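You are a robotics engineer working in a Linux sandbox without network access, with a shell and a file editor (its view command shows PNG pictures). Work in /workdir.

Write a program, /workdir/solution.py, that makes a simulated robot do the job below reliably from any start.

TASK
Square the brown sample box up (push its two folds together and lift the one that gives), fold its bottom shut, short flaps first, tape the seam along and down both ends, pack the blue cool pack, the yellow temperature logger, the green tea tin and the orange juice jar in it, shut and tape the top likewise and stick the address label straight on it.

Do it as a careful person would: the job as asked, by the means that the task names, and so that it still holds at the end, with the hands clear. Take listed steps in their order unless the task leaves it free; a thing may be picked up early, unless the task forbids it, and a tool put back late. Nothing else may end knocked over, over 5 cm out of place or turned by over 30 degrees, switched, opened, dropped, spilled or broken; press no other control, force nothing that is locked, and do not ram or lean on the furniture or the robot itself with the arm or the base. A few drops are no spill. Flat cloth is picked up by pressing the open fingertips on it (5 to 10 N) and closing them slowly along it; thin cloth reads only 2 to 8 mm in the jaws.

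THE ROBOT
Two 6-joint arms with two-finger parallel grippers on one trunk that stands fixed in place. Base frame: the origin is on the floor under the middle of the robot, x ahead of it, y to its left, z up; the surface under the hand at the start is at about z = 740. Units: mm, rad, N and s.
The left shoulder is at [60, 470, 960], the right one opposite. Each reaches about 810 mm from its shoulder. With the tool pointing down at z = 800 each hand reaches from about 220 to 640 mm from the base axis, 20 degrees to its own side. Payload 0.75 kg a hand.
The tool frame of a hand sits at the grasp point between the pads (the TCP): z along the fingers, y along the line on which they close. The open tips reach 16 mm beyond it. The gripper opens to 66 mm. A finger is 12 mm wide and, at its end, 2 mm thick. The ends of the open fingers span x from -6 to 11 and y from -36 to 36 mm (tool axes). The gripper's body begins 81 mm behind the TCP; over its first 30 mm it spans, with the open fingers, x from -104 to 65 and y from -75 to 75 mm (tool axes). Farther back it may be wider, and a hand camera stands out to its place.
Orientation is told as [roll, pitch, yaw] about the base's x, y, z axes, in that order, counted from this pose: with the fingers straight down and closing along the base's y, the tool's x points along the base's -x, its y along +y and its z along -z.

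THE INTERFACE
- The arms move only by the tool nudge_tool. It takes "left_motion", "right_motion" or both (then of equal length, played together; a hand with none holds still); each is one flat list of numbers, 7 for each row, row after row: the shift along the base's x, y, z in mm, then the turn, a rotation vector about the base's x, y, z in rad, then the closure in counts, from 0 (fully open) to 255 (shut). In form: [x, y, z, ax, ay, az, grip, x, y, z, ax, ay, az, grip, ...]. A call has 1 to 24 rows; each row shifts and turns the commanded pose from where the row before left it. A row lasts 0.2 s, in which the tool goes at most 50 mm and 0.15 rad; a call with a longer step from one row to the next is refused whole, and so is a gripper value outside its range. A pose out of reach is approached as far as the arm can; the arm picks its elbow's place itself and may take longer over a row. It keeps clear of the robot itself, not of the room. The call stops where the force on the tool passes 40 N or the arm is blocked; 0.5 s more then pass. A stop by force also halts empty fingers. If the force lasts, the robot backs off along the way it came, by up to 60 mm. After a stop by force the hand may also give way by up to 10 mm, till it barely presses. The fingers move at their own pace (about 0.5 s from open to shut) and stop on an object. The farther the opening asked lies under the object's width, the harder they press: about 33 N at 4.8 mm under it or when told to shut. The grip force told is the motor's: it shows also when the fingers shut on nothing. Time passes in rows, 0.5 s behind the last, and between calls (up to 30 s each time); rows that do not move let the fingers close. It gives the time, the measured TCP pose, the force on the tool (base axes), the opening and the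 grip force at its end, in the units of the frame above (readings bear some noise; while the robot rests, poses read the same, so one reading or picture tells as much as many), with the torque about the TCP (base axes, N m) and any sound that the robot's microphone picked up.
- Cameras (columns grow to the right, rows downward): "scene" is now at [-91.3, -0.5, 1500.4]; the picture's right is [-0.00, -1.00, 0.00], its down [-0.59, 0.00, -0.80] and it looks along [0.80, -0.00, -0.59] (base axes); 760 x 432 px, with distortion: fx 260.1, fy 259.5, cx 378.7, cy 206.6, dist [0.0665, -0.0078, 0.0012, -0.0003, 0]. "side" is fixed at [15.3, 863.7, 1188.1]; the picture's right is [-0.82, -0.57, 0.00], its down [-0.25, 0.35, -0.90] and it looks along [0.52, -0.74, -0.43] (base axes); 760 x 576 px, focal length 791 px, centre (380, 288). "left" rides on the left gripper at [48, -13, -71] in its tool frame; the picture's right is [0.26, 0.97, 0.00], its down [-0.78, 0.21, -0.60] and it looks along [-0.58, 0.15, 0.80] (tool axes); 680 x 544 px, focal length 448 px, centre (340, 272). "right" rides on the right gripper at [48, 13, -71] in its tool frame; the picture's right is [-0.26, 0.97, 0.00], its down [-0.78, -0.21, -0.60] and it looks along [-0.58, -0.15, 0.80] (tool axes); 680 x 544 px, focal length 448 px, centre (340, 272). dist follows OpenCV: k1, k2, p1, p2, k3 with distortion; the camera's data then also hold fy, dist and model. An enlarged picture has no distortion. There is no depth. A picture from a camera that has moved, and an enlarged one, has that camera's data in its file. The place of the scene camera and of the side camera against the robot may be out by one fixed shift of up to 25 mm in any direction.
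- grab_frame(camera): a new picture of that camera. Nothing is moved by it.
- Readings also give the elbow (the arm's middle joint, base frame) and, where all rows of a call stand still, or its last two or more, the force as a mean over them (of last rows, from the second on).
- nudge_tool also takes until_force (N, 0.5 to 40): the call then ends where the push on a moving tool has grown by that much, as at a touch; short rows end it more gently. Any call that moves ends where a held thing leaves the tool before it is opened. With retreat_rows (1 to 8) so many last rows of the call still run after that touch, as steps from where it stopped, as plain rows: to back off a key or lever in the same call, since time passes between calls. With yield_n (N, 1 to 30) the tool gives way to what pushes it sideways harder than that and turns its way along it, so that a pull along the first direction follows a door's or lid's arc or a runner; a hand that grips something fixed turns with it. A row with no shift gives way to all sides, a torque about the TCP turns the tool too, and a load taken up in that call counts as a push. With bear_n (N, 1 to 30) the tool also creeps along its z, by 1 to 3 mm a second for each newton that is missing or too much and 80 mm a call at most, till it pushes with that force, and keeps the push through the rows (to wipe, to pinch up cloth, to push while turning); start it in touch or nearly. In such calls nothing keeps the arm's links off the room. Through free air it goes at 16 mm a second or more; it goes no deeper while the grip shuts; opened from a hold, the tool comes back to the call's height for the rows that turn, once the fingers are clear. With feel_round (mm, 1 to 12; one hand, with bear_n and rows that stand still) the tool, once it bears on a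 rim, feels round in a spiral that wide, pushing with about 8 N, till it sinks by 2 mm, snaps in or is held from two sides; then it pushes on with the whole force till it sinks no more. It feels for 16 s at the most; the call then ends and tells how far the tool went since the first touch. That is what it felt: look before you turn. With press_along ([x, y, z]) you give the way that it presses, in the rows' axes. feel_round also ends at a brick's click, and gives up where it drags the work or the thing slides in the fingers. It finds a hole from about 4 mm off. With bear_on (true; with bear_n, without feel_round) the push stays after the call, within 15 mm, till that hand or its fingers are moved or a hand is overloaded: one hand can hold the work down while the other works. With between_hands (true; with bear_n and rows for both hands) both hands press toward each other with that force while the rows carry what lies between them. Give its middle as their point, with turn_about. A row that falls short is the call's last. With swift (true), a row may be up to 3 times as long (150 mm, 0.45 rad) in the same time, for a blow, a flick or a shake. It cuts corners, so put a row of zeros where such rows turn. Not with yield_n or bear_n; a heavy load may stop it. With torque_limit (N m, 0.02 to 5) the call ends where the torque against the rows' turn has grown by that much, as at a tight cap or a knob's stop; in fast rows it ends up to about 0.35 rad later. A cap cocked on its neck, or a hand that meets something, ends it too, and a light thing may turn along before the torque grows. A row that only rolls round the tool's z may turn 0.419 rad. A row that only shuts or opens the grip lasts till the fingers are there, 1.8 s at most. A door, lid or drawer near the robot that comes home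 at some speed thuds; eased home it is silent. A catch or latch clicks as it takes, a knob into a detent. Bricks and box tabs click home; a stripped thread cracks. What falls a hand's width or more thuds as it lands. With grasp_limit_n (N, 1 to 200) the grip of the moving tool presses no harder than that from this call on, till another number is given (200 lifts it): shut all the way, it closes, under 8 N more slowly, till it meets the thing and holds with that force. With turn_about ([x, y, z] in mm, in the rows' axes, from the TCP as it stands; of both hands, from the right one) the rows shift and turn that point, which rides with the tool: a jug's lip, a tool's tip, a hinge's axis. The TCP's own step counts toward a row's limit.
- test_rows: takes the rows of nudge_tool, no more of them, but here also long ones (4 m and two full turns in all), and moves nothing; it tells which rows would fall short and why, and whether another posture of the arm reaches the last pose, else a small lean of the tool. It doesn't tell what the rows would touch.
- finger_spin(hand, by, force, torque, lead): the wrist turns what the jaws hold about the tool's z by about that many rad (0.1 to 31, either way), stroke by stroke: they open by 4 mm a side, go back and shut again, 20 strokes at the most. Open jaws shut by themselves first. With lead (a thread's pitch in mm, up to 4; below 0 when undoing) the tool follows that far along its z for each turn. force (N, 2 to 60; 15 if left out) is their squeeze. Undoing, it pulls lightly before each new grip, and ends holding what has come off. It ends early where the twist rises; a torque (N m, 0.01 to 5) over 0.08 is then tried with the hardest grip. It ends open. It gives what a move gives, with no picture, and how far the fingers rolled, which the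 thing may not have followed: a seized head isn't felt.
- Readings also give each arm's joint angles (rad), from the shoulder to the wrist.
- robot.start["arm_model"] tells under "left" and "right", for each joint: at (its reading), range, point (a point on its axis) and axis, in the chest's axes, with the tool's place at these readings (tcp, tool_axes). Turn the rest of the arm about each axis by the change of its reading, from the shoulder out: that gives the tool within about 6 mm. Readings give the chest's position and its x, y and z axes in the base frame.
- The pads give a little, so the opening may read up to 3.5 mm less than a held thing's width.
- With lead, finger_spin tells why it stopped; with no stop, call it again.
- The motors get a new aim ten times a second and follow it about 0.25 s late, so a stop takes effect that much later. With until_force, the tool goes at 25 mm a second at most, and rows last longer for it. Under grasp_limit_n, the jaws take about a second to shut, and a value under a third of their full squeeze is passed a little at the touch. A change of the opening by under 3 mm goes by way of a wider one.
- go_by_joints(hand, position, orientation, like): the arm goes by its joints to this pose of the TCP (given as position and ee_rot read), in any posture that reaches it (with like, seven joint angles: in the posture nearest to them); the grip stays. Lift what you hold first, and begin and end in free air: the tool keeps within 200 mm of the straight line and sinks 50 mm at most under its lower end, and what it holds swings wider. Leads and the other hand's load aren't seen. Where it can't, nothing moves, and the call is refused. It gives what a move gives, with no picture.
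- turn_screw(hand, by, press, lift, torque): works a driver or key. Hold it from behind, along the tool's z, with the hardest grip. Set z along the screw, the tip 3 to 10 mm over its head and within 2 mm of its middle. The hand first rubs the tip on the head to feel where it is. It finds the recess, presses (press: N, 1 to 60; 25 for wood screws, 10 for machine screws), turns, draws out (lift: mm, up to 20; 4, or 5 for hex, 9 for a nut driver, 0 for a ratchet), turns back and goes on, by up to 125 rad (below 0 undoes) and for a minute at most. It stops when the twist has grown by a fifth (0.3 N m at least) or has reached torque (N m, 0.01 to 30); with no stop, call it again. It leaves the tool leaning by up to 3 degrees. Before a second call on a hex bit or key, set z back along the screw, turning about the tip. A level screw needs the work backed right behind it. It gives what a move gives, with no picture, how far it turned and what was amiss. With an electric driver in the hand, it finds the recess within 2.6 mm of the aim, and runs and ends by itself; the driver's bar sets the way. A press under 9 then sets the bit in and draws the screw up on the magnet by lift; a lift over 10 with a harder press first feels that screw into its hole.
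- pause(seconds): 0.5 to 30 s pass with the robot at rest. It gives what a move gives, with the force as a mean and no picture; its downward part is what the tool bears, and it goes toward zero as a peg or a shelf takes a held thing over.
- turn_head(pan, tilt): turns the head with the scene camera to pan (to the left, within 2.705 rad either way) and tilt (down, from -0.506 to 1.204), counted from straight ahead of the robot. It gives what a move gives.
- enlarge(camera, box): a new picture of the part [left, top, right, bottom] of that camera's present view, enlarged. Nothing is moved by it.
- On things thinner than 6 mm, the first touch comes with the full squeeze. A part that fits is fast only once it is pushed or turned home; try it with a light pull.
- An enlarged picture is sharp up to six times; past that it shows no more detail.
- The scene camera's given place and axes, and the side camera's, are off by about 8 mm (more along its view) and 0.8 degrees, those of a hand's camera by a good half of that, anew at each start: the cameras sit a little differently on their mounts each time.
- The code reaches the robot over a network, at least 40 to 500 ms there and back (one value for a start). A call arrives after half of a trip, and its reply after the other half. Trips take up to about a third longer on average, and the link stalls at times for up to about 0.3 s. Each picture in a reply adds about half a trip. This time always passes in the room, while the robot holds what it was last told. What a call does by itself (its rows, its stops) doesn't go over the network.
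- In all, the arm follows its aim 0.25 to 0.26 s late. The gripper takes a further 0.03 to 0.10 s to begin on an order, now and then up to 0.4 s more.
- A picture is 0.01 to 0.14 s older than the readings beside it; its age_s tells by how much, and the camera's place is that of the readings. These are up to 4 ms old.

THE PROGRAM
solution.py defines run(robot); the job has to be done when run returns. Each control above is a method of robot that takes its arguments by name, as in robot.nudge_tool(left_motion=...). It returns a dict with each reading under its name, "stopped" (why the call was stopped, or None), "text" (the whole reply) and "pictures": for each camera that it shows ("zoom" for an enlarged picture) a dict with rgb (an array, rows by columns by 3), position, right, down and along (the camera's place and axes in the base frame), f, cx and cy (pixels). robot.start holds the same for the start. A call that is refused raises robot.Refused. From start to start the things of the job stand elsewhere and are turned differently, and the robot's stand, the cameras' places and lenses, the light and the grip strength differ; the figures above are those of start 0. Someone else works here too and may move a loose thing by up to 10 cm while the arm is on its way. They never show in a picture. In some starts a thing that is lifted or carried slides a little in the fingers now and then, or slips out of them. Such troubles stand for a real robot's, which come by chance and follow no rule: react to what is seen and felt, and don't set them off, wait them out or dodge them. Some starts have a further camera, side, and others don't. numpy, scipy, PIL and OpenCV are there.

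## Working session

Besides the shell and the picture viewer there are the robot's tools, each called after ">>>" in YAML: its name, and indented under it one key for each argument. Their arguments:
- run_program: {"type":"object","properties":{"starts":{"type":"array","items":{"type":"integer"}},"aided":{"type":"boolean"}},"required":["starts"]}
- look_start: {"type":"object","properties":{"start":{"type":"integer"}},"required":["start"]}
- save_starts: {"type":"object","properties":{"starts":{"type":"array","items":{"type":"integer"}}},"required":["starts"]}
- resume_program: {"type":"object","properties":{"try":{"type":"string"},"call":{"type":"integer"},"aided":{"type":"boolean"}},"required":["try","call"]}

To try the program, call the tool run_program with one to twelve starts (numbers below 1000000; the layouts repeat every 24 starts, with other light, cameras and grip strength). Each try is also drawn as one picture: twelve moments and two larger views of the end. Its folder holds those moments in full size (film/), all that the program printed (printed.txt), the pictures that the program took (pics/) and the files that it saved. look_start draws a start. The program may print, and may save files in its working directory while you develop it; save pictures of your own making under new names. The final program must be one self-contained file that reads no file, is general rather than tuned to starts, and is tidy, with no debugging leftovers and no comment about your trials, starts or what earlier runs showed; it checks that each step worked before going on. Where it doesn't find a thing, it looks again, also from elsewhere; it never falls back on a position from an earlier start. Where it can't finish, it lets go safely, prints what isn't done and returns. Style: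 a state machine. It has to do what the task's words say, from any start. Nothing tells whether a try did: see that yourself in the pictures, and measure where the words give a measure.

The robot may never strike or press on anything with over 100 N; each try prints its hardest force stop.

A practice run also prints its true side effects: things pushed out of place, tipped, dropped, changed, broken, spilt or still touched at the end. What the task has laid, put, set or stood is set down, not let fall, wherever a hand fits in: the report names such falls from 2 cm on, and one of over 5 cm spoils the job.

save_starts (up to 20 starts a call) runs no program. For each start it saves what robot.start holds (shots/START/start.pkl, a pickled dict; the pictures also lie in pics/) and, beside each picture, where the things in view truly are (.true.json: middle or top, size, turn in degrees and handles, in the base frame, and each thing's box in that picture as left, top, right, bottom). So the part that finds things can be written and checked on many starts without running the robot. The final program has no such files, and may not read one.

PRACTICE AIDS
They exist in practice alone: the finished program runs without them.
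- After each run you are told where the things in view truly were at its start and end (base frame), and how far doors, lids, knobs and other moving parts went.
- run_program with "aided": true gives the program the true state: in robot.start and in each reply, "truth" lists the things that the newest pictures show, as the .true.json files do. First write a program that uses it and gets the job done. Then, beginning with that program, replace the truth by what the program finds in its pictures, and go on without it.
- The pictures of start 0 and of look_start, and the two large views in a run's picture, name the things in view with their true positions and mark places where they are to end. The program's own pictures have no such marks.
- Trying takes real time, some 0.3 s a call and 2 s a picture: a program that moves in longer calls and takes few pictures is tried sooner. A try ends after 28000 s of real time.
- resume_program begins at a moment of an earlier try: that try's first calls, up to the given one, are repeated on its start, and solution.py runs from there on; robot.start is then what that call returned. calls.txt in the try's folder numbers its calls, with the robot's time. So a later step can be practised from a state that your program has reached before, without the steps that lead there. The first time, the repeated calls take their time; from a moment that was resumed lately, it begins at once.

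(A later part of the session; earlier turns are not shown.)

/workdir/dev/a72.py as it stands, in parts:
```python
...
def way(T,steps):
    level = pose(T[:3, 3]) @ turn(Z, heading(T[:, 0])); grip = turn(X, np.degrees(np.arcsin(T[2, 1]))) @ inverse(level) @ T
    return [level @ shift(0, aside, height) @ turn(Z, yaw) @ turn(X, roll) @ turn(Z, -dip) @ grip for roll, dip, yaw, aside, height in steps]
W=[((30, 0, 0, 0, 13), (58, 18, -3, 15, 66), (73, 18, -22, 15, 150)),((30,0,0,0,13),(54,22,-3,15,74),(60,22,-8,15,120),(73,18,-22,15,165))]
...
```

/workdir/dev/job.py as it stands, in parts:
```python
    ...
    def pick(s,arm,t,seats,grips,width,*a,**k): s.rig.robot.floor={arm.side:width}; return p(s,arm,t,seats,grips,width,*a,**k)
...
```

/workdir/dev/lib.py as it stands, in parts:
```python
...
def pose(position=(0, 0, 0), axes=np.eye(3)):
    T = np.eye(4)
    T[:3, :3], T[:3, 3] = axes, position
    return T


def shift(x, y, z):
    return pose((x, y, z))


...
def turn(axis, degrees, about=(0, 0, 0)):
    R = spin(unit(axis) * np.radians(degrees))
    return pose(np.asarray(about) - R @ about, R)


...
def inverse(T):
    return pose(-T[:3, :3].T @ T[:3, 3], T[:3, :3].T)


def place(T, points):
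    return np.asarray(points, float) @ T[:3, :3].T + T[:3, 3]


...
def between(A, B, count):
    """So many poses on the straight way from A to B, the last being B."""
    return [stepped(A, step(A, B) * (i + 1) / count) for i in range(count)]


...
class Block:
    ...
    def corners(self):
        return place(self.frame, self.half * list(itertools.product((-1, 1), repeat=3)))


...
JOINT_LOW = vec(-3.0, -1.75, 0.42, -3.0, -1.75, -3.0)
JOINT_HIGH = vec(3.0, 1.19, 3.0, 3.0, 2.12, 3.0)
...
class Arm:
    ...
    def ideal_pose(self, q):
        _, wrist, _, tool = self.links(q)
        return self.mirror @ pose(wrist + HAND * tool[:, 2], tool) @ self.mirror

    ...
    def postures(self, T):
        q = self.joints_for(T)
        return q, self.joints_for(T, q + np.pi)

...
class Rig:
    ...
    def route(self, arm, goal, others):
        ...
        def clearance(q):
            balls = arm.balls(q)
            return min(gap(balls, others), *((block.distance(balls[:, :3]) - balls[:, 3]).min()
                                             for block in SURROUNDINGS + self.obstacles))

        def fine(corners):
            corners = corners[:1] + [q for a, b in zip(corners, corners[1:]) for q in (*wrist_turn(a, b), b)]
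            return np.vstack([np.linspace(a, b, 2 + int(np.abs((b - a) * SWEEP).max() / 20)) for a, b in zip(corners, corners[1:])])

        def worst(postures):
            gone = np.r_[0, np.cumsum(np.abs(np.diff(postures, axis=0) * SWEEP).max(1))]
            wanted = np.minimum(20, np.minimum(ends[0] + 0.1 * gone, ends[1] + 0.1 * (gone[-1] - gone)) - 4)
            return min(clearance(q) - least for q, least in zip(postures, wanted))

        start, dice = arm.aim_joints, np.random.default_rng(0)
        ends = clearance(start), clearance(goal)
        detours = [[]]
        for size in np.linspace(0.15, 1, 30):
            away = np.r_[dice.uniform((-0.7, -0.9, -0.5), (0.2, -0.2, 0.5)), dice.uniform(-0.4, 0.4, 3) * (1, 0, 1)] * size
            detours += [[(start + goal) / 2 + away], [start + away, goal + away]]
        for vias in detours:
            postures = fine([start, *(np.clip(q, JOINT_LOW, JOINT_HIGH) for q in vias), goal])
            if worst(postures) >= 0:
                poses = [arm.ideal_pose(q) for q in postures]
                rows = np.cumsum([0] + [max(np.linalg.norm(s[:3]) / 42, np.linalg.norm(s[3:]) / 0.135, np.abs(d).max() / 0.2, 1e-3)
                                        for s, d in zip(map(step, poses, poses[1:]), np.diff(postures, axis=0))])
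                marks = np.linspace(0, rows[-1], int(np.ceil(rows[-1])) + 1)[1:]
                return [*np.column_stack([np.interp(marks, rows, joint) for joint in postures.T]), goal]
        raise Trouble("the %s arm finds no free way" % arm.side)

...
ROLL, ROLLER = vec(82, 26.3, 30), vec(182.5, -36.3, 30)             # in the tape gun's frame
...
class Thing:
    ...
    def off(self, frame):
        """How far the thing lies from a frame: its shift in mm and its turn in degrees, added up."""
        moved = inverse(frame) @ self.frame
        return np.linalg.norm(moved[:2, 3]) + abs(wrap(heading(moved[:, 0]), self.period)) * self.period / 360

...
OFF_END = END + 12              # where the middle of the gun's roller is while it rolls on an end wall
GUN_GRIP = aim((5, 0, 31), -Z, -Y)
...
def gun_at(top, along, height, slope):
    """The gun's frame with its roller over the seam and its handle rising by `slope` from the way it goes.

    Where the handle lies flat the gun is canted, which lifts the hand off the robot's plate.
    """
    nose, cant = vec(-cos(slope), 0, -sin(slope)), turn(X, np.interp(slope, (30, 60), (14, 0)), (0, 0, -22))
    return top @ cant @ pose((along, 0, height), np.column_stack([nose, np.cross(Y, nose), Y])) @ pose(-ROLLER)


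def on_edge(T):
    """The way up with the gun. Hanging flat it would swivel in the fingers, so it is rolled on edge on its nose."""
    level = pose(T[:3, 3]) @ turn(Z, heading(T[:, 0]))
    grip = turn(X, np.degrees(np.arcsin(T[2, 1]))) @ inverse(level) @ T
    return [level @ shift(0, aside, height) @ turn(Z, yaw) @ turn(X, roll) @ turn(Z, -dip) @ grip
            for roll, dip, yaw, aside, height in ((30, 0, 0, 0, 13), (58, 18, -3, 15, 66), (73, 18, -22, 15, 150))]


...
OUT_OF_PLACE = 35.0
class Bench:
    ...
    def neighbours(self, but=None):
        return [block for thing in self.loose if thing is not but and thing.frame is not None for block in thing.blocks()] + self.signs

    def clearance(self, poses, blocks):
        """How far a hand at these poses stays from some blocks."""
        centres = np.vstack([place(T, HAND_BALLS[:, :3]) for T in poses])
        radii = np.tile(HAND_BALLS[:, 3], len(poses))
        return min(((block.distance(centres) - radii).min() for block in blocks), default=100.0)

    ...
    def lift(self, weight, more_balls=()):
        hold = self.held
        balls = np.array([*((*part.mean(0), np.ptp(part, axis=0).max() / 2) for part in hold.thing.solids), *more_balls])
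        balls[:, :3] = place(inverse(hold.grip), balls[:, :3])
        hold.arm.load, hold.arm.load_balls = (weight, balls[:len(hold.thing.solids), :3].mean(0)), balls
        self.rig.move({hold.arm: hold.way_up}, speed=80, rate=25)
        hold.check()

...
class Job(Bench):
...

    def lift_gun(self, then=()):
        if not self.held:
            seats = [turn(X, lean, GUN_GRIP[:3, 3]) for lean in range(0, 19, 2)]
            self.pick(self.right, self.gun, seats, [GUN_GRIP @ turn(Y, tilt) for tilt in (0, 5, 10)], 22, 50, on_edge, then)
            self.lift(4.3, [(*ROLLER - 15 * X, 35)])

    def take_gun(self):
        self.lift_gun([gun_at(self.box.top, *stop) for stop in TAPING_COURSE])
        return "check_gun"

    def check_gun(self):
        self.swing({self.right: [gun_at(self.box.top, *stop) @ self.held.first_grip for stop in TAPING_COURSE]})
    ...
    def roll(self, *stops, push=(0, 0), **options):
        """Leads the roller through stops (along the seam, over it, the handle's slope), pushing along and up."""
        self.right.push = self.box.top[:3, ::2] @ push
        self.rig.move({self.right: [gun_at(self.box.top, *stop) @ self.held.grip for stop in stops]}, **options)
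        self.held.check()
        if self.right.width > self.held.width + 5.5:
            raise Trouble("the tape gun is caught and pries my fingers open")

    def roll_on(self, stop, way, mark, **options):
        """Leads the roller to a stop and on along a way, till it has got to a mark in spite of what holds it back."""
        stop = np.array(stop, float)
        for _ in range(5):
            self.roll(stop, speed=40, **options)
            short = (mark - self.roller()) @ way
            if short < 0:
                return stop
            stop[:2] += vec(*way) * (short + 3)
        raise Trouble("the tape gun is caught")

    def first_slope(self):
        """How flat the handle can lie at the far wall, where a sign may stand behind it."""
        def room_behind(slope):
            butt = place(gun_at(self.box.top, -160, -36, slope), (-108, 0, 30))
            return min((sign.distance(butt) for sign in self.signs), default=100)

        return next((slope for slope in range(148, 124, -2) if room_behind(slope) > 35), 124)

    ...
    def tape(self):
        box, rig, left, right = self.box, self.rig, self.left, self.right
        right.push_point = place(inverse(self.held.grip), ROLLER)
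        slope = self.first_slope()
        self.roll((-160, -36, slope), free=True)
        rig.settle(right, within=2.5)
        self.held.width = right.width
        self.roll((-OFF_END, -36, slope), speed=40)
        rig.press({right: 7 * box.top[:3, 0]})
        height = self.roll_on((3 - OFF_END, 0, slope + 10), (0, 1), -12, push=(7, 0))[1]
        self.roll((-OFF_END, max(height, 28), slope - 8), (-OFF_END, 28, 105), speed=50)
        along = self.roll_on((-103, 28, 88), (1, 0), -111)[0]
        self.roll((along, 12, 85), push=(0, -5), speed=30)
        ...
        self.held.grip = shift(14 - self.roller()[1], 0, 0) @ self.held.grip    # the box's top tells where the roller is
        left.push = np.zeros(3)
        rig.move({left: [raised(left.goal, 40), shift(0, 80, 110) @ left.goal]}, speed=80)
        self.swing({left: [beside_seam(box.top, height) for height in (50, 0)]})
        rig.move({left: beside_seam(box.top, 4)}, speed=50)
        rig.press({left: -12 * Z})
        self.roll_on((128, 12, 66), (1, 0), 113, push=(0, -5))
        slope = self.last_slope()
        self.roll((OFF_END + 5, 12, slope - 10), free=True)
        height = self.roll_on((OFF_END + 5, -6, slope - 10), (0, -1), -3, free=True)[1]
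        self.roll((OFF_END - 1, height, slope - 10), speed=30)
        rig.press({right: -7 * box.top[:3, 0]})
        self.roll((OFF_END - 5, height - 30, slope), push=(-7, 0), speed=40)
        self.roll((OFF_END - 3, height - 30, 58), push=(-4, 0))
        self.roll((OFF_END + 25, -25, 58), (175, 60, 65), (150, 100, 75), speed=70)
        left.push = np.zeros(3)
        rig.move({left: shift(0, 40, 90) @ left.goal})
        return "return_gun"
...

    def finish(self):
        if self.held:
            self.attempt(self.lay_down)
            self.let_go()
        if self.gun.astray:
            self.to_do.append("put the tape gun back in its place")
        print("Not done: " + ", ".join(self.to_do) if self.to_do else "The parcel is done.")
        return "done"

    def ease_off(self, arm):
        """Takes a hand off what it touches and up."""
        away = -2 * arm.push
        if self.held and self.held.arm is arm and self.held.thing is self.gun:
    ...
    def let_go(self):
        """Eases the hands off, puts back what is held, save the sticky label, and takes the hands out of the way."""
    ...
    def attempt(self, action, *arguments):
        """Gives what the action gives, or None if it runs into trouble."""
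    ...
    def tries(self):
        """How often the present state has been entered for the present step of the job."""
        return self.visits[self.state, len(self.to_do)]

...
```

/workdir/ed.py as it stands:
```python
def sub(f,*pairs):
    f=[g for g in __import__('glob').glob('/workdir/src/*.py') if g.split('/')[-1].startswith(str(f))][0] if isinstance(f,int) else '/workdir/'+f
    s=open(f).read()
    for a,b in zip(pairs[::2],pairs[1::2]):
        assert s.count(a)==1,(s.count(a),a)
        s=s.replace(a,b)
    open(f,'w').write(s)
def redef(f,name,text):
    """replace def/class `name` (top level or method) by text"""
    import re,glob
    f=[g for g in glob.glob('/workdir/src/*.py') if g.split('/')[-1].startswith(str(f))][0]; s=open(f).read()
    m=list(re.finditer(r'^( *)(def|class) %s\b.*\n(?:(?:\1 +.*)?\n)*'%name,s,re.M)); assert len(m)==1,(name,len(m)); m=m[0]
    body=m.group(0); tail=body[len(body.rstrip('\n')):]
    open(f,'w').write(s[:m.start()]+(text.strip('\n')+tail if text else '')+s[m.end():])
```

```bash
cd /workdir && python3 - <<'E'
from ed import *
sub(55,'''def on_edge(T):''','''def on_edge(T, aside):''',
'''level @ shift(0, aside, height) @ turn(Z, yaw)''','''level @ shift(0, aside + more, height) @ turn(Z, yaw)''',"for roll, dip, yaw, aside, height in","for roll, dip, yaw, more, height in",
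'''    Where the handle lies flat the gun is canted, which lifts the hand off the robot's plate.
''','''    Where the handle lies flat the gun is canted, which lifts the hand off the robot's plate. Where it is steep the
    gun is aimed a little aside, as the wrist gives.
''',
'''    return top @ cant @ pose((along, 0, height),''','''    aside = np.interp(slope, (66, 80), (0, 6))
    return top @ cant @ pose((along, aside, height),''')
redef(60,'lift_gun','''
    def lift_gun(self, then=()):
        def way_up(T):
            return max((on_edge(T, aside) for aside in (0, 10, 20, 30)),
                       key=lambda way: min(self.clearance([way[0], *between(*way[:2], 3)], self.neighbours(self.gun)), 14))

        if not self.held:
            seats = [turn(X, lean, GUN_GRIP[:3, 3]) for lean in range(0, 19, 2)]
            self.pick(self.right, self.gun, seats, [GUN_GRIP @ turn(Y, tilt) for tilt in (0, 5, 10)], 22, 50, way_up, then)
            self.lift(4.3, [(*ROLLER - 15 * X, 35)])
''')
redef(60,'roller','''
    def roller(self, drooping=False):
        """Where the gun's roller is: along the seam and over it. A nose that is held back or droops pries the jaws apart."""
        grip, twist = self.held.grip, np.interp(self.right.width - self.held.width, (0.3, 0.7, 1.5, 4), (0, 4, 7, 14))
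        twisted = turn(Z, -twist if drooping else twist, grip[:3, 3])
        return place(inverse(self.box.top) @ self.right.now @ inverse(grip) @ twisted, ROLLER)[::2]
''')
sub(60,"grip, twist = self.held.grip,","grip, angle = self.held.grip,","turn(Z, -twist if drooping else twist,","turn(Z, -angle if drooping else angle,",
"short = (mark - self.roller()) @ way","short = (mark - self.roller(drooping=stop[2] < 45)) @ way",
'''        self.roll((OFF_END + 5, 12, slope - 10), free=True)
        height = self.roll_on((OFF_END + 5, -6, slope - 10)''','''        height = self.roll_on((OFF_END + 5, 12, slope - 10)''',
'''        slope = self.first_slope()
''','''        box.frame = box.frame @ shift((-5, 0, 5)[self.tries() % 3], 0, 0)       # a further strip is aimed a little aside
        slope = self.first_slope()
''')
redef(60,'finish','''
    def finish(self):
        if self.to_do:
            self.let_go()
        if self.held:
            self.attempt(self.lay_down)
            self.let_go()
        if self.gun.astray and not (self.attempt(self.glance, self.gun) and self.gun.off(self.gun.way_home[0]) < OUT_OF_PLACE):
            self.to_do.append("put the tape gun back in its place")
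        print("Not done: " + ", ".join(self.to_do) if self.to_do else "The parcel is done.")
        return "done"
''')
sub(20,'''            postures = fine([start, *(np.clip(q, JOINT_LOW, JOINT_HIGH) for q in vias), goal])
            if worst(postures) >= 0:
                poses = [arm.ideal_pose(q) for q in postures]
                rows = np.cumsum([0] + [max(np.linalg.norm(s[:3]) / 42, np.linalg.norm(s[3:]) / 0.135, np.abs(d).max() / 0.2, 1e-3)
                                        for s, d in zip(map(step, poses, poses[1:]), np.diff(postures, axis=0))])
                marks = np.linspace(0, rows[-1], int(np.ceil(rows[-1])) + 1)[1:]
                return [*np.column_stack([np.interp(marks, rows, joint) for joint in postures.T]), goal]
''','''            corners = [start, *(np.clip(q, JOINT_LOW, JOINT_HIGH) for q in vias), goal]
            if worst(fine(corners)) >= 0:
                return [q for a, b in zip(corners, corners[1:]) for q in (*paced(fine([a, b])), b, b)][:-1]
''','''        start, dice = arm.aim_joints, np.random''','''        def paced(postures):
            poses = [arm.ideal_pose(q) for q in postures]
            rows = np.cumsum([0] + [max(np.linalg.norm(s[:3]) / 42, np.linalg.norm(s[3:]) / 0.135, np.abs(d).max() / 0.2, 1e-3)
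                                    for s, d in zip(map(step, poses, poses[1:]), np.diff(postures, axis=0))])
            marks = np.linspace(0, rows[-1], int(np.ceil(rows[-1])) + 1)[1:]
            return np.column_stack([np.interp(marks, rows, joint) for joint in postures.T])

        start, dice = arm.aim_joints, np.random''')
E
./b dev/job.py; ./dryall
```

```text
(no output)
```

>>> run_program:
  starts: [2,3,14,19,10,11,12,13]
  aided: true

```text
start 2: the program ran to its end; ended at 1026 s after 555 calls; force stops 0; side effects: none; picture: runs/056_start2/film.png
truly, at the start (base frame, mm): brown sample box middle [485.0, 24.0, 742.0], turned -94.0 degrees; blue cool pack middle [388.0, 288.0, 752.0], turned 22.0 degrees; brown sample box inside top [441.0, 28.0, 828.0], turned -94.0 degrees; yellow temperature logger middle [515.0, 210.0, 750.0], turned -64.0 degrees; green tea tin middle [422.0, 435.0, 760.0], turned -111.0 degrees; orange juice jar middle [593.0, 337.0, 770.0], turned -30.0 degrees; address label middle [394.0, -546.0, 815.0], turned -81.0 degrees; brown sample box left bottom flap middle [398.0, 66.0, 749.0], turned to 0.0 degrees (shut 90.0, open 0.0); brown sample box back bottom flap middle [378.0, -138.0, 752.0], turned to 0.0 degrees (shut 90.0, open 0.0); brown sample box front bottom flap middle [391.0, 31.0, 742.0], turned to 0.0 degrees (shut 90.0, open 0.0); brown sample box left wall middle [488.0, 59.0, 749.0], turned to 2.0 degrees (shut 90.0, open 0.0); brown sample box back wall middle [472.0, -145.0, 752.0], turned to 178.0 degrees (shut 90.0, open 0.0); brown sample box left top flap middle [577.0, 52.0, 749.0], turned to 0.0 degrees (shut 90.0, open 0.0); brown sample box front top flap middle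 [579.0, 17.0, 742.0], turned to 0.0 degrees (shut 90.0, open 0.0); brown sample box back top flap middle [566.0, -152.0, 752.0], turned to 0.0 degrees (shut 90.0, open 0.0)
truly, at the end (base frame, mm): brown sample box middle [468.0, 59.0, 792.0], turned -38.0 degrees; blue cool pack middle [409.0, -18.0, 759.0], turned 144.0 degrees; brown sample box inside top [414.0, -9.0, 748.0], turned -38.0 degrees; yellow temperature logger middle [408.0, -18.0, 781.0], turned -35.0 degrees; green tea tin middle [449.0, 33.0, 763.0], turned 35.0 degrees; orange juice jar middle [376.0, -60.0, 774.0], turned -128.0 degrees; address label middle [387.0, -42.0, 845.0], turned -127.0 degrees; label feeder middle [420.0, -542.0, 777.0], turned -81.0 degrees; red tape gun middle [484.0, -374.0, 769.0], turned -8.0 degrees
truly, parts that move: brown sample box left bottom flap turns from 90 (shut) to 0 (open) degrees: 0 at the start, 0 to 159 on the way, 89.7 at the end; brown sample box back bottom flap turns from 90 (shut) to 0 (open) degrees: 0 at the start, 0 to 90.5 on the way, 90 at the end; brown sample box front bottom flap turns from 90 (shut) to 0 (open) degrees: 0 at the start, 0 to 90.5 on the way, 90 at the end; brown sample box left wall turns from 90 (shut) to 0 (open) degrees: 2 at the start, 2 to 135 on the way, 89.9 at the end; brown sample box back wall turns from 90 (shut) to 0 (open) degrees: 178 at the start, 45 to 178 on the way, 90.1 at the end; brown sample box left top flap turns from 90 (shut) to 0 (open) degrees: 0 at the start, 0 to 159.2 on the way, 90 at the end; brown sample box front top flap turns from 90 (shut) to 0 (open) degrees: 0 at the start, -70 to 90.4 on the way, 90.2 at the end; brown sample box back top flap turns from 90 (shut) to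 0 (open) degrees: 0 at the start, -70.8 to 90.4 on the way, 90.3 at the end
316 Trouble in pack: the tea tin does not go down into the box
329 Trouble in check_packed: the tea tin is not in the box
label q 1.0 [-1.5  1.8  0.6]
The parcel is done.
ended in done top call 555
real 1049 cpu 47

start 3: the program ran to its end; ended at 1107 s after 539 calls; force stops 0; side effects: none; picture: runs/056_start3/film.png
truly, at the start (base frame, mm): brown sample box middle [415.0, 170.0, 742.0], turned -90.0 degrees; blue cool pack middle [585.0, 454.0, 752.0], turned 176.0 degrees; brown sample box inside top [370.0, 170.0, 828.0], turned -90.0 degrees; yellow temperature logger middle [416.0, 466.0, 750.0], turned -163.0 degrees; green tea tin middle [301.0, 328.0, 760.0], turned 100.0 degrees; orange juice jar middle [407.0, 358.0, 770.0], turned 14.0 degrees; address label middle [410.0, -390.0, 815.0], turned -90.0 degrees; brown sample box back bottom flap middle [321.0, 0.0, 752.0], turned to 0.0 degrees (shut 90.0, open 0.0); brown sample box back wall middle [415.0, 0.0, 752.0], turned to 178.0 degrees (shut 90.0, open 0.0); brown sample box back top flap middle [509.0, 0.0, 752.0], turned to 0.0 degrees (shut 90.0, open 0.0); brown sample box front bottom flap middle [321.0, 170.0, 742.0], turned to 0.0 degrees (shut 90.0, open 0.0); brown sample box left bottom flap middle [325.0, 205.0, 749.0], turned to 0.0 degrees (shut 90.0, open 0.0); brown sample box left wall middle [415.0, 205.0, 749.0], turned to 2.0 degrees (shut 90.0, open 0.0); red tape gun middle [424.0, -233.0, 769.0], turned 5.0 degrees; brown sample box front top flap middle [509.0, 170.0, 742.0], turned to 0.0 degrees (shut 90.0, open 0.0); brown sample box left top flap middle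 [505.0, 205.0, 749.0], turned to 0.0 degrees (shut 90.0, open 0.0)
truly, at the end (base frame, mm): brown sample box middle [440.0, 92.0, 792.0], turned -44.0 degrees; blue cool pack middle [376.0, 24.0, 759.0], turned 136.0 degrees; brown sample box inside top [380.0, 30.0, 748.0], turned -44.0 degrees; yellow temperature logger middle [373.0, 22.0, 781.0], turned 136.0 degrees; green tea tin middle [421.0, 71.0, 763.0], turned -86.0 degrees; orange juice jar middle [335.0, -15.0, 774.0], turned 137.0 degrees; address label middle [349.0, -4.0, 845.0], turned -133.0 degrees; label feeder middle [436.0, -390.0, 777.0], turned -90.0 degrees; red tape gun middle [459.0, -224.0, 769.0], turned -6.0 degrees
truly, parts that move: brown sample box back bottom flap turns from 90 (shut) to 0 (open) degrees: 0 at the start, 0 to 90.4 on the way, 90 at the end; brown sample box back wall turns from 90 (shut) to 0 (open) degrees: 178 at the start, 45 to 178 on the way, 90.3 at the end; brown sample box back top flap turns from 90 (shut) to 0 (open) degrees: 0 at the start, -71.1 to 90.5 on the way, 90.3 at the end; brown sample box front bottom flap turns from 90 (shut) to 0 (open) degrees: 0 at the start, 0 to 90.4 on the way, 90 at the end; brown sample box left bottom flap turns from 90 (shut) to 0 (open) degrees: 0 at the start, 0 to 158.6 on the way, 89.7 at the end; brown sample box left wall turns from 90 (shut) to 0 (open) degrees: 2 at the start, 2 to 135 on the way, 89.7 at the end; brown sample box front top flap turns from 90 (shut) to 0 (open) degrees: 0 at the start, -67 to 90.5 on the way, 90.2 at the end; brown sample box left top flap turns from 90 (shut) to 0 (open) degrees: 0 at the start, 0 to 159.2 on the way, 90 at the end
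257 Trouble in pack: I did not get hold of the cool pack
263 Trouble in check_packed: the cool pack is not in the box
label q 1.0 [-0.1 -0.7  0.5]
The parcel is done.
ended in done top call 539
real 1135 cpu 40

start 14: the program ran to its end; ended at 1214 s after 583 calls; force stops 0; side effects: none; picture: runs/056_start14/film.png
truly, at the start (base frame, mm): brown sample box middle [350.0, 217.0, 742.0], turned -58.0 degrees; blue cool pack middle [540.0, 480.0, 752.0], turned 76.0 degrees; brown sample box inside top [312.0, 194.0, 828.0], turned -58.0 degrees; yellow temperature logger middle [440.0, 443.0, 750.0], turned 107.0 degrees; green tea tin middle [314.0, 599.0, 760.0], turned -9.0 degrees; orange juice jar middle [339.0, 448.0, 770.0], turned 114.0 degrees; address label middle [345.0, -342.0, 815.0], turned -118.0 degrees; brown sample box back bottom flap middle [359.0, 23.0, 752.0], turned to 0.0 degrees (shut 90.0, open 0.0); brown sample box front bottom flap middle [270.0, 168.0, 742.0], turned to 0.0 degrees (shut 90.0, open 0.0); brown sample box left bottom flap middle [255.0, 200.0, 749.0], turned to 0.0 degrees (shut 90.0, open 0.0); brown sample box back wall middle [439.0, 72.0, 752.0], turned to 178.0 degrees (shut 90.0, open 0.0); brown sample box left wall middle [332.0, 247.0, 749.0], turned to 2.0 degrees (shut 90.0, open 0.0); brown sample box back top flap middle [519.0, 122.0, 752.0], turned to 0.0 degrees (shut 90.0, open 0.0); brown sample box front top flap middle [430.0, 266.0, 742.0], turned to 0.0 degrees (shut 90.0, open 0.0); brown sample box left top flap middle [408.0, 294.0, 749.0], turned to 0.0 degrees (shut 90.0, open 0.0); red tape gun middle [476.0, -155.0, 769.0], turned 8.0 degrees
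truly, at the end (base frame, mm): brown sample box middle [423.0, 121.0, 792.0], turned -44.0 degrees; blue cool pack middle [359.0, 50.0, 759.0], turned -42.0 degrees; brown sample box inside top [363.0, 59.0, 748.0], turned -44.0 degrees; yellow temperature logger middle [357.0, 50.0, 781.0], turned -42.0 degrees; green tea tin middle [404.0, 100.0, 763.0], turned 97.0 degrees; orange juice jar middle [321.0, 12.0, 774.0], turned -133.0 degrees; address label middle [347.0, -327.0, 815.0], turned -126.0 degrees; label feeder middle [368.0, -342.0, 777.0], turned -126.0 degrees; brown sample box left top flap middle [306.0, 113.0, 839.0], turned to 90.0 degrees (shut 90.0, open 0.0); brown sample box left wall middle [275.0, 143.0, 792.0], turned to 89.8 degrees (shut 90.0, open 0.0)
truly, parts that move: brown sample box back bottom flap turns from 90 (shut) to 0 (open) degrees: 0 at the start, 0 to 90.4 on the way, 90 at the end; brown sample box front bottom flap turns from 90 (shut) to 0 (open) degrees: 0 at the start, 0 to 90.4 on the way, 90 at the end; brown sample box left bottom flap turns from 90 (shut) to 0 (open) degrees: 0 at the start, 0 to 158.8 on the way, 89.7 at the end; brown sample box back wall turns from 90 (shut) to 0 (open) degrees: 178 at the start, 45 to 178 on the way, 90.2 at the end; brown sample box left wall turns from 90 (shut) to 0 (open) degrees: 2 at the start, 2 to 135 on the way, 89.8 at the end; brown sample box back top flap turns from 90 (shut) to 0 (open) degrees: 0 at the start, -70.2 to 90.4 on the way, 90.1 at the end; brown sample box front top flap turns from 90 (shut) to 0 (open) degrees: 0 at the start, -70.2 to 90.3 on the way, 90.2 at the end; brown sample box left top flap turns from 90 (shut) to 0 (open) degrees: 0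 at the start, 0 to 159 on the way, 90 at the end
497 Trouble in take_label: I did not get hold of the address label
510 Trouble in take_label: I did not get hold of the address label
526 Trouble in take_label: I did not get hold of the address label
542 Trouble in take_label: I did not get hold of the address label
554 Trouble in take_label: a pose was out of reach
564 Trouble in take_label: a pose was out of reach
574 Trouble in take_label: a pose was out of reach
Not done: stick the label on straight
ended in done top call 583
real 1160 cpu 42

start 19: the program ran to its end; ended at 1246 s after 552 calls; force stops 0; side effects: none; picture: runs/056_start19/film.png
truly, at the start (base frame, mm): brown sample box middle [486.0, 202.0, 742.0], turned -93.0 degrees; blue cool pack middle [469.0, 426.0, 752.0], turned 12.0 degrees; brown sample box inside top [441.0, 204.0, 828.0], turned -93.0 degrees; yellow temperature logger middle [431.0, 553.0, 750.0], turned -42.0 degrees; green tea tin middle [322.0, 418.0, 760.0], turned -174.0 degrees; orange juice jar middle [327.0, 545.0, 770.0], turned 144.0 degrees; address label middle [373.0, -418.0, 815.0], turned -63.0 degrees; brown sample box back bottom flap middle [383.0, 37.0, 752.0], turned to 0.0 degrees (shut 90.0, open 0.0); brown sample box right bottom flap middle [385.0, 1.0, 745.0], turned to -0.0 degrees (shut 90.0, open 0.0); brown sample box back wall middle [477.0, 32.0, 752.0], turned to 178.0 degrees (shut 90.0, open 0.0); brown sample box front bottom flap middle [392.0, 206.0, 742.0], turned to 0.0 degrees (shut 90.0, open 0.0); brown sample box left bottom flap middle [398.0, 241.0, 749.0], turned to 0.0 degrees (shut 90.0, open 0.0); red tape gun middle [411.0, -199.0, 769.0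], turned -8.0 degrees; brown sample box left wall middle [488.0, 237.0, 749.0], turned to 2.0 degrees (shut 90.0, open 0.0); brown sample box back top flap middle [571.0, 27.0, 752.0], turned to 0.0 degrees (shut 90.0, open 0.0); brown sample box front top flap middle [579.0, 197.0, 742.0], turned to 0.0 degrees (shut 90.0, open 0.0)
truly, at the end (base frame, mm): brown sample box middle [429.0, 125.0, 792.0], turned -44.0 degrees; blue cool pack middle [366.0, 57.0, 759.0], turned -44.0 degrees; brown sample box inside top [368.0, 63.0, 748.0], turned -44.0 degrees; yellow temperature logger middle [366.0, 50.0, 781.0], turned 133.0 degrees; green tea tin middle [410.0, 104.0, 763.0], turned -61.0 degrees; orange juice jar middle [325.0, 18.0, 774.0], turned -133.0 degrees; address label middle [336.0, 32.0, 845.0], turned -134.0 degrees; label feeder middle [396.0, -406.0, 777.0], turned -63.0 degrees; red tape gun middle [408.0, -206.0, 769.0], turned -6.0 degrees; brown sample box left top flap middle [313.0, 117.0, 839.0], turned to 90.0 degrees (shut 90.0, open 0.0); brown sample box left wall middle [282.0, 147.0, 792.0], turned to 89.4 degrees (shut 90.0, open 0.0)
truly, parts that move: brown sample box back bottom flap turns from 90 (shut) to 0 (open) degrees: 0 at the start, 0 to 90.4 on the way, 90 at the end; brown sample box right bottom flap turns from 90 (shut) to 0 (open) degrees: -0 at the start, -0 to 158.5 on the way, 89.7 at the end; brown sample box back wall turns from 90 (shut) to 0 (open) degrees: 178 at the start, 45 to 178 on the way, 90.6 at the end; brown sample box front bottom flap turns from 90 (shut) to 0 (open) degrees: 0 at the start, 0 to 90.4 on the way, 90 at the end; brown sample box left bottom flap turns from 90 (shut) to 0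 (open) degrees: 0 at the start, 0 to 159 on the way, 89.7 at the end; brown sample box left wall turns from 90 (shut) to 0 (open) degrees: 2 at the start, 2 to 135 on the way, 89.4 at the end; brown sample box back top flap turns from 90 (shut) to 0 (open) degrees: 0 at the start, -71.7 to 90.4 on the way, 90.3 at the end; brown sample box front top flap turns from 90 (shut) to 0 (open) degrees: 0 at the start, -72.5 to 90.3 on the way, 90.1 at the end
296 Trouble in pack: I did not get hold of the temperature logger
302 Trouble in check_packed: the temperature logger is not in the box
label q 1.0 [-3.4 -0.3 -0.2]
The parcel is done.
ended in done top call 552
real 1243 cpu 47

start 10: the program ran to its end; ended at 1028 s after 559 calls; force stops 1, the hardest at 44 N; side effects: none; picture: runs/056_start10/film.png
truly, at the start (base frame, mm): brown sample box middle [400.0, 33.0, 742.0], turned -76.0 degrees; blue cool pack middle [594.0, 260.0, 752.0], turned 79.0 degrees; brown sample box inside top [356.0, 23.0, 828.0], turned -76.0 degrees; yellow temperature logger middle [446.0, 345.0, 750.0], turned 122.0 degrees; green tea tin middle [291.0, 262.0, 760.0], turned -93.0 degrees; orange juice jar middle [383.0, 221.0, 770.0], turned 175.0 degrees; address label middle [436.0, -540.0, 815.0], turned -90.0 degrees; brown sample box back bottom flap middle [349.0, -154.0, 752.0], turned to 0.0 degrees (shut 90.0, open 0.0); brown sample box back wall middle [440.0, -132.0, 752.0], turned to 178.0 degrees (shut 90.0, open 0.0); brown sample box front bottom flap middle [309.0, 11.0, 742.0], turned to 0.0 degrees (shut 90.0, open 0.0); brown sample box left bottom flap middle [304.0, 46.0, 749.0], turned to 0.0 degrees (shut 90.0, open 0.0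); brown sample box left wall middle [391.0, 68.0, 749.0], turned to 2.0 degrees (shut 90.0, open 0.0); brown sample box back top flap middle [531.0, -109.0, 752.0], turned to 0.0 degrees (shut 90.0, open 0.0); brown sample box front top flap middle [491.0, 56.0, 742.0], turned to 0.0 degrees (shut 90.0, open 0.0); brown sample box left top flap middle [479.0, 89.0, 749.0], turned to 0.0 degrees (shut 90.0, open 0.0); red tape gun middle [485.0, -348.0, 769.0], turned -6.0 degrees
truly, at the end (base frame, mm): brown sample box middle [410.0, 67.0, 792.0], turned -36.0 degrees; blue cool pack middle [359.0, -11.0, 759.0], turned 145.0 degrees; brown sample box inside top [359.0, -2.0, 748.0], turned -36.0 degrees; yellow temperature logger middle [353.0, -8.0, 781.0], turned 144.0 degrees; green tea tin middle [394.0, 44.0, 763.0], turned 62.0 degrees; orange juice jar middle [378.0, 213.0, 770.0], turned -170.0 degrees; address label middle [331.0, -38.0, 845.0], turned -127.0 degrees; label feeder middle [462.0, -540.0, 777.0], turned -91.0 degrees; red tape gun middle [489.0, -349.0, 769.0], turned -5.0 degrees
truly, parts that move: brown sample box back bottom flap turns from 90 (shut) to 0 (open) degrees: 0 at the start, 0 to 90.4 on the way, 90 at the end; brown sample box back wall turns from 90 (shut) to 0 (open) degrees: 178 at the start, 45 to 178 on the way, 90.1 at the end; brown sample box front bottom flap turns from 90 (shut) to 0 (open) degrees: 0 at the start, 0 to 90.4 on the way, 90 at the end; brown sample box left bottom flap turns from 90 (shut) to 0 (open) degrees: 0 at the start, 0 to 158.4 on the way, 89.7 at the end; brown sample box left wall turns from 90 (shut) to 0 (open) degrees: 2 at the start, 2 to 135 on the way, 89.9 at the end;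 brown sample box back top flap turns from 90 (shut) to 0 (open) degrees: 0 at the start, -69.6 to 90.4 on the way, 90.3 at the end; brown sample box front top flap turns from 90 (shut) to 0 (open) degrees: 0 at the start, -66 to 90.4 on the way, 90.2 at the end; brown sample box left top flap turns from 90 (shut) to 0 (open) degrees: 0 at the start, 0 to 159.2 on the way, 90 at the end
140 Trouble in stand_up: stopped in row 3 (left hand): the force on the tool passed its limit at 44 N
403 Trouble in pack: stopped in row 8 (left hand): the held thing left the tool
label q 1.0 [-2.1 -0.2 -0.6]
The parcel is done.
ended in done top call 559
real 1058 cpu 48

start 11: the program ran to its end; ended at 436 s after 190 calls; force stops 1, the hardest at 40 N; side effects: parcel gun is still touched; picture: runs/056_start11/film.png
truly, at the start (base frame, mm): brown sample box middle [515.0, 170.0, 742.0], turned -90.0 degrees; blue cool pack middle [514.0, 537.0, 752.0], turned 71.0 degrees; brown sample box inside top [470.0, 170.0, 828.0], turned -90.0 degrees; yellow temperature logger middle [685.0, 375.0, 750.0], turned 176.0 degrees; green tea tin middle [347.0, 464.0, 760.0], turned 50.0 degrees; orange juice jar middle [407.0, 548.0, 770.0], turned 35.0 degrees; address label middle [510.0, -390.0, 815.0], turned -90.0 degrees; brown sample box back bottom flap middle [421.0, 0.0, 752.0], turned to 0.0 degrees (shut 90.0, open 0.0); brown sample box right bottom flap middle [425.0, -35.0, 745.0], turned to -0.0 degrees (shut 90.0, open 0.0); brown sample box front bottom flap middle [421.0, 170.0, 742.0], turned to 0.0 degrees (shut 90.0, open 0.0); brown sample box left bottom flap middle [425.0, 205.0, 749.0], turned to 0.0 degrees (shut 90.0, open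 0.0); brown sample box back wall middle [515.0, 0.0, 752.0], turned to 178.0 degrees (shut 90.0, open 0.0); brown sample box left wall middle [515.0, 205.0, 749.0], turned to 2.0 degrees (shut 90.0, open 0.0); brown sample box back top flap middle [609.0, 0.0, 752.0], turned to 0.0 degrees (shut 90.0, open 0.0); brown sample box left top flap middle [605.0, 205.0, 749.0], turned to 0.0 degrees (shut 90.0, open 0.0); brown sample box front top flap middle [609.0, 170.0, 742.0], turned to 0.0 degrees (shut 90.0, open 0.0)
truly, at the end (base frame, mm): brown sample box middle [342.0, -99.0, 876.0], turned -39.0 degrees; blue cool pack middle [514.0, 537.0, 752.0], turned 71.0 degrees; brown sample box inside top [397.0, -31.0, 921.0], turned -39.0 degrees; yellow temperature logger middle [685.0, 375.0, 750.0], turned 176.0 degrees; green tea tin middle [347.0, 464.0, 760.0], turned 50.0 degrees; orange juice jar middle [407.0, 548.0, 770.0], turned 35.0 degrees; address label middle [510.0, -390.0, 815.0], turned -90.0 degrees; red tape gun middle [183.0, 162.0, 925.0], turned -52.0 degrees; brown sample box left wall middle [302.0, 46.0, 876.0], turned to 90.2 degrees (shut 90.0, open 0.0); brown sample box left top flap middle [302.0, 45.0, 787.0], turned to 1.2 degrees (shut 90.0, open 0.0); brown sample box left bottom flap middle [335.0, 19.0, 923.0], turned to 90.0 degrees (shut 90.0, open 0.0); brown sample box back bottom flap middle [424.0, 3.0, 927.0], turned to 90.3 degrees (shut 90.0, open 0.0); brown sample box front bottom flap middle [369.0, -65.0, 927.0], turned to 90.3 degrees (shut 90.0, open 0.0); brown sample box back wall middle [451.0, 37.0, 876.0], turned to 89.8 degrees (shut 90.0, open 0.0); brown sample box right bottom flap middle [457.0,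 -81.0, 923.0], turned to 90.0 degrees (shut 90.0, open 0.0); brown sample box back top flap middle [450.0, 36.0, 783.0], turned to 1.2 degrees (shut 90.0, open 0.0)
truly, parts that move: brown sample box back bottom flap turns from 90 (shut) to 0 (open) degrees: 0 at the start, 0 to 90.5 on the way, 90.3 at the end; brown sample box right bottom flap turns from 90 (shut) to 0 (open) degrees: -0 at the start, -0 to 158.8 on the way, 90 at the end; brown sample box front bottom flap turns from 90 (shut) to 0 (open) degrees: 0 at the start, 0 to 90.5 on the way, 90.3 at the end; brown sample box left bottom flap turns from 90 (shut) to 0 (open) degrees: 0 at the start, 0 to 159.1 on the way, 90 at the end; brown sample box back wall turns from 90 (shut) to 0 (open) degrees: 178 at the start, 45 to 178 on the way, 89.8 at the end; brown sample box left wall turns from 90 (shut) to 0 (open) degrees: 2 at the start, 2 to 135 on the way, 90.2 at the end; brown sample box back top flap turns from 90 (shut) to 0 (open) degrees: 0 at the start, -0.2 to 1.4 on the way, 1.2 at the end; brown sample box left top flap turns from 90 (shut) to 0 (open) degrees: 0 at the start, 0 to 1.2 on the way, 1.2 at the end
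181 Trouble in tape: stopped in row 3 (right hand): the force on the tool passed its limit at 40 N
182 Trouble in ease_off: stopped in row 10 (right hand): the arm was blocked
183 Trouble in put_back: the right arm finds no free way
184 Trouble in return_gun: the right arm finds no free way
185 Trouble in ease_off: stopped in row 10 (right hand): the arm was blocked
186 Trouble in put_back: the right arm finds no free way
187 Trouble in return_gun: the right arm finds no free way
  q5=-3.29 at 10/12 _z/attempt/g/ease_off/move [393. -23.  49.]
187 Trouble in ease_off: the right arm does not reach
188 Trouble in put_back: the right arm finds no free way
189 Trouble in return_gun: the right arm finds no free way
  q5=-3.29 at 10/12 _z/attempt/g/ease_off/move [393. -23.  49.]
189 Trouble in ease_off: the right arm does not reach
190 Trouble in put_back: the right arm finds no free way
EXC too many troubles
ended in return_gun bottom call 190
real 474 cpu 32

start 12: the program ran to its end; ended at 1193 s after 677 calls; force stops 0; side effects: parcel label on the floor; picture: runs/056_start12/film.png
truly, at the start (base frame, mm): brown sample box middle [407.0, 57.0, 742.0], turned -85.0 degrees; blue cool pack middle [559.0, 400.0, 752.0], turned 108.0 degrees; brown sample box inside top [363.0, 53.0, 828.0], turned -85.0 degrees; yellow temperature logger middle [384.0, 381.0, 750.0], turned 86.0 degrees; green tea tin middle [322.0, 268.0, 760.0], turned 70.0 degrees; orange juice jar middle [424.0, 273.0, 770.0], turned -56.0 degrees; address label middle [489.0, -531.0, 815.0], turned -97.0 degrees; brown sample box back bottom flap middle [328.0, -120.0, 752.0], turned to 0.0 degrees (shut 90.0, open 0.0); brown sample box back wall middle [422.0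, -112.0, 752.0], turned to 178.0 degrees (shut 90.0, open 0.0); brown sample box right bottom flap middle [335.0, -155.0, 745.0], turned to -0.0 degrees (shut 90.0, open 0.0); brown sample box front bottom flap middle [313.0, 49.0, 742.0], turned to 0.0 degrees (shut 90.0, open 0.0); brown sample box left bottom flap middle [314.0, 84.0, 749.0], turned to 0.0 degrees (shut 90.0, open 0.0); brown sample box left wall middle [404.0, 92.0, 749.0], turned to 2.0 degrees (shut 90.0, open 0.0); brown sample box back top flap middle [515.0, -104.0, 752.0], turned to 0.0 degrees (shut 90.0, open 0.0); brown sample box front top flap middle [500.0, 65.0, 742.0], turned to 0.0 degrees (shut 90.0, open 0.0); brown sample box left top flap middle [494.0, 100.0, 749.0], turned to 0.0 degrees (shut 90.0, open 0.0)
truly, at the end (base frame, mm): brown sample box middle [423.0, 49.0, 792.0], turned -37.0 degrees; blue cool pack middle [367.0, -26.0, 759.0], turned 143.0 degrees; brown sample box inside top [371.0, -20.0, 748.0], turned -37.0 degrees; green tea tin middle [408.0, 25.0, 763.0], turned -157.0 degrees; orange juice jar middle [332.0, -70.0, 774.0], turned 143.0 degrees; address label middle [234.0, -639.0, 0.0], turned -67.0 degrees; label feeder middle [515.0, -534.0, 777.0], turned -97.0 degrees; red tape gun middle [412.0, -307.0, 769.0], turned 27.0 degrees
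truly, parts that move: brown sample box back bottom flap turns from 90 (shut) to 0 (open) degrees: 0 at the start, 0 to 90.3 on the way, 90 at the end; brown sample box back wall turns from 90 (shut) to 0 (open) degrees: 178 at the start, 45 to 178 on the way, 90.2 at the end; brown sample box right bottom flap turns from 90 (shut) to 0 (open) degrees: -0 at the start, -0 to 158.7 on the way, 89.8 at the end; brown sample box front bottom flap turns from 90 (shut) to 0 (open) degrees: 0 at the start, 0 to 90.3 on the way, 90 at the end; brown sample box left bottom flap turns from 90 (shut) to 0 (open) degrees: 0 at the start, 0 to 158.8 on the way, 89.8 at the end; brown sample box left wall turns from 90 (shut) to 0 (open) degrees: 2 at the start, 2 to 135 on the way, 89.8 at the end; brown sample box back top flap turns from 90 (shut) to 0 (open) degrees: 0 at the start, -71.1 to 90.4 on the way, 90.2 at the end; brown sample box front top flap turns from 90 (shut) to 0 (open) degrees: 0 at the start, -67.9 to 90.5 on the way, 90.3 at the end
475 Trouble in lay_label: the label has stayed on its feeder
label q 0.0 [0. 0. 0.]
485 Trouble in check_label: the label is not on the box
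539 Trouble in take_label: I cannot find the address label
565 Trouble in take_label: I cannot find the address label
591 Trouble in take_label: I cannot find the address label
617 Trouble in take_label: I cannot find the address label
643 Trouble in take_label: I cannot find the address label
669 Trouble in take_label: I cannot find the address label
Not done: stick the label on straight
ended in done top call 677
real 1243 cpu 58

start 13: the program ran to its end; ended at 1192 s after 539 calls; force stops 0; side effects: none; picture: runs/056_start13/film.png
truly, at the start (base frame, mm): brown sample box middle [404.0, 99.0, 742.0], turned -83.0 degrees; blue cool pack middle [604.0, 320.0, 752.0], turned 36.0 degrees; brown sample box inside top [360.0, 94.0, 828.0], turned -83.0 degrees; yellow temperature logger middle [480.0, 380.0, 750.0], turned 111.0 degrees; green tea tin middle [401.0, 324.0, 760.0], turned 171.0 degrees; orange juice jar middle [445.0, 502.0, 770.0], turned 46.0 degrees; address label middle [490.0, -492.0, 815.0], turned -58.0 degrees; brown sample box back bottom flap middle [331.0, -80.0, 752.0], turned to 0.0 degrees (shut 90.0, open 0.0); brown sample box back wall middle [424.0, -69.0, 752.0], turned to 178.0 degrees (shut 90.0, open 0.0); brown sample box front bottom flap middle [311.0, 88.0, 742.0], turned to 0.0 degrees (shut 90.0, open 0.0); brown sample box left bottom flap middle [311.0, 124.0, 749.0], turned to 0.0 degrees (shut 90.0, open 0.0); brown sample box back top flap middle [518.0, -58.0, 752.0], turned to 0.0 degrees (shut 90.0, open 0.0); brown sample box left wall middle [400.0, 134.0, 749.0], turned to 2.0 degrees (shut 90.0, open 0.0); brown sample box front top flap middle [497.0, 111.0, 742.0],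 turned to 0.0 degrees (shut 90.0, open 0.0); brown sample box left top flap middle [489.0, 145.0, 749.0], turned to 0.0 degrees (shut 90.0, open 0.0); red tape gun middle [580.0, -279.0, 769.0], turned 2.0 degrees
truly, at the end (base frame, mm): brown sample box middle [421.0, 58.0, 792.0], turned -38.0 degrees; blue cool pack middle [367.0, -17.0, 759.0], turned -37.0 degrees; brown sample box inside top [368.0, -11.0, 748.0], turned -38.0 degrees; yellow temperature logger middle [364.0, -19.0, 781.0], turned 143.0 degrees; green tea tin middle [406.0, 34.0, 763.0], turned -22.0 degrees; orange juice jar middle [329.0, -60.0, 774.0], turned 142.0 degrees; address label middle [340.0, -44.0, 845.0], turned -127.0 degrees; label feeder middle [512.0, -478.0, 777.0], turned -58.0 degrees
truly, parts that move: brown sample box back bottom flap turns from 90 (shut) to 0 (open) degrees: 0 at the start, 0 to 90.3 on the way, 90 at the end; brown sample box back wall turns from 90 (shut) to 0 (open) degrees: 178 at the start, 45 to 178 on the way, 90.6 at the end; brown sample box front bottom flap turns from 90 (shut) to 0 (open) degrees: 0 at the start, 0 to 90.3 on the way, 90 at the end; brown sample box left bottom flap turns from 90 (shut) to 0 (open) degrees: 0 at the start, 0 to 159 on the way, 89.7 at the end; brown sample box back top flap turns from 90 (shut) to 0 (open) degrees: 0 at the start, -69.4 to 90.4 on the way, 90.3 at the end; brown sample box left wall turns from 90 (shut) to 0 (open) degrees: 2 at the start, 2 to 135 on the way, 89.4 at the end; brown sample box front top flap turns from 90 (shut) to 0 (open) degrees: 0 at the start, -69.4 to 90.4 on the way, 90.2 at the end; brown sample box left top flap turns from 90 (shut) to 0 (open) degrees: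 0 at the start, 0 to 158.7 on the way, 90 at the end
281 Trouble in pack: I did not get hold of the cool pack
287 Trouble in check_packed: the cool pack is not in the box
label q 1.0 [-4.1  1.   0.8]
The parcel is done.
ended in done top call 539
real 1136 cpu 41
```

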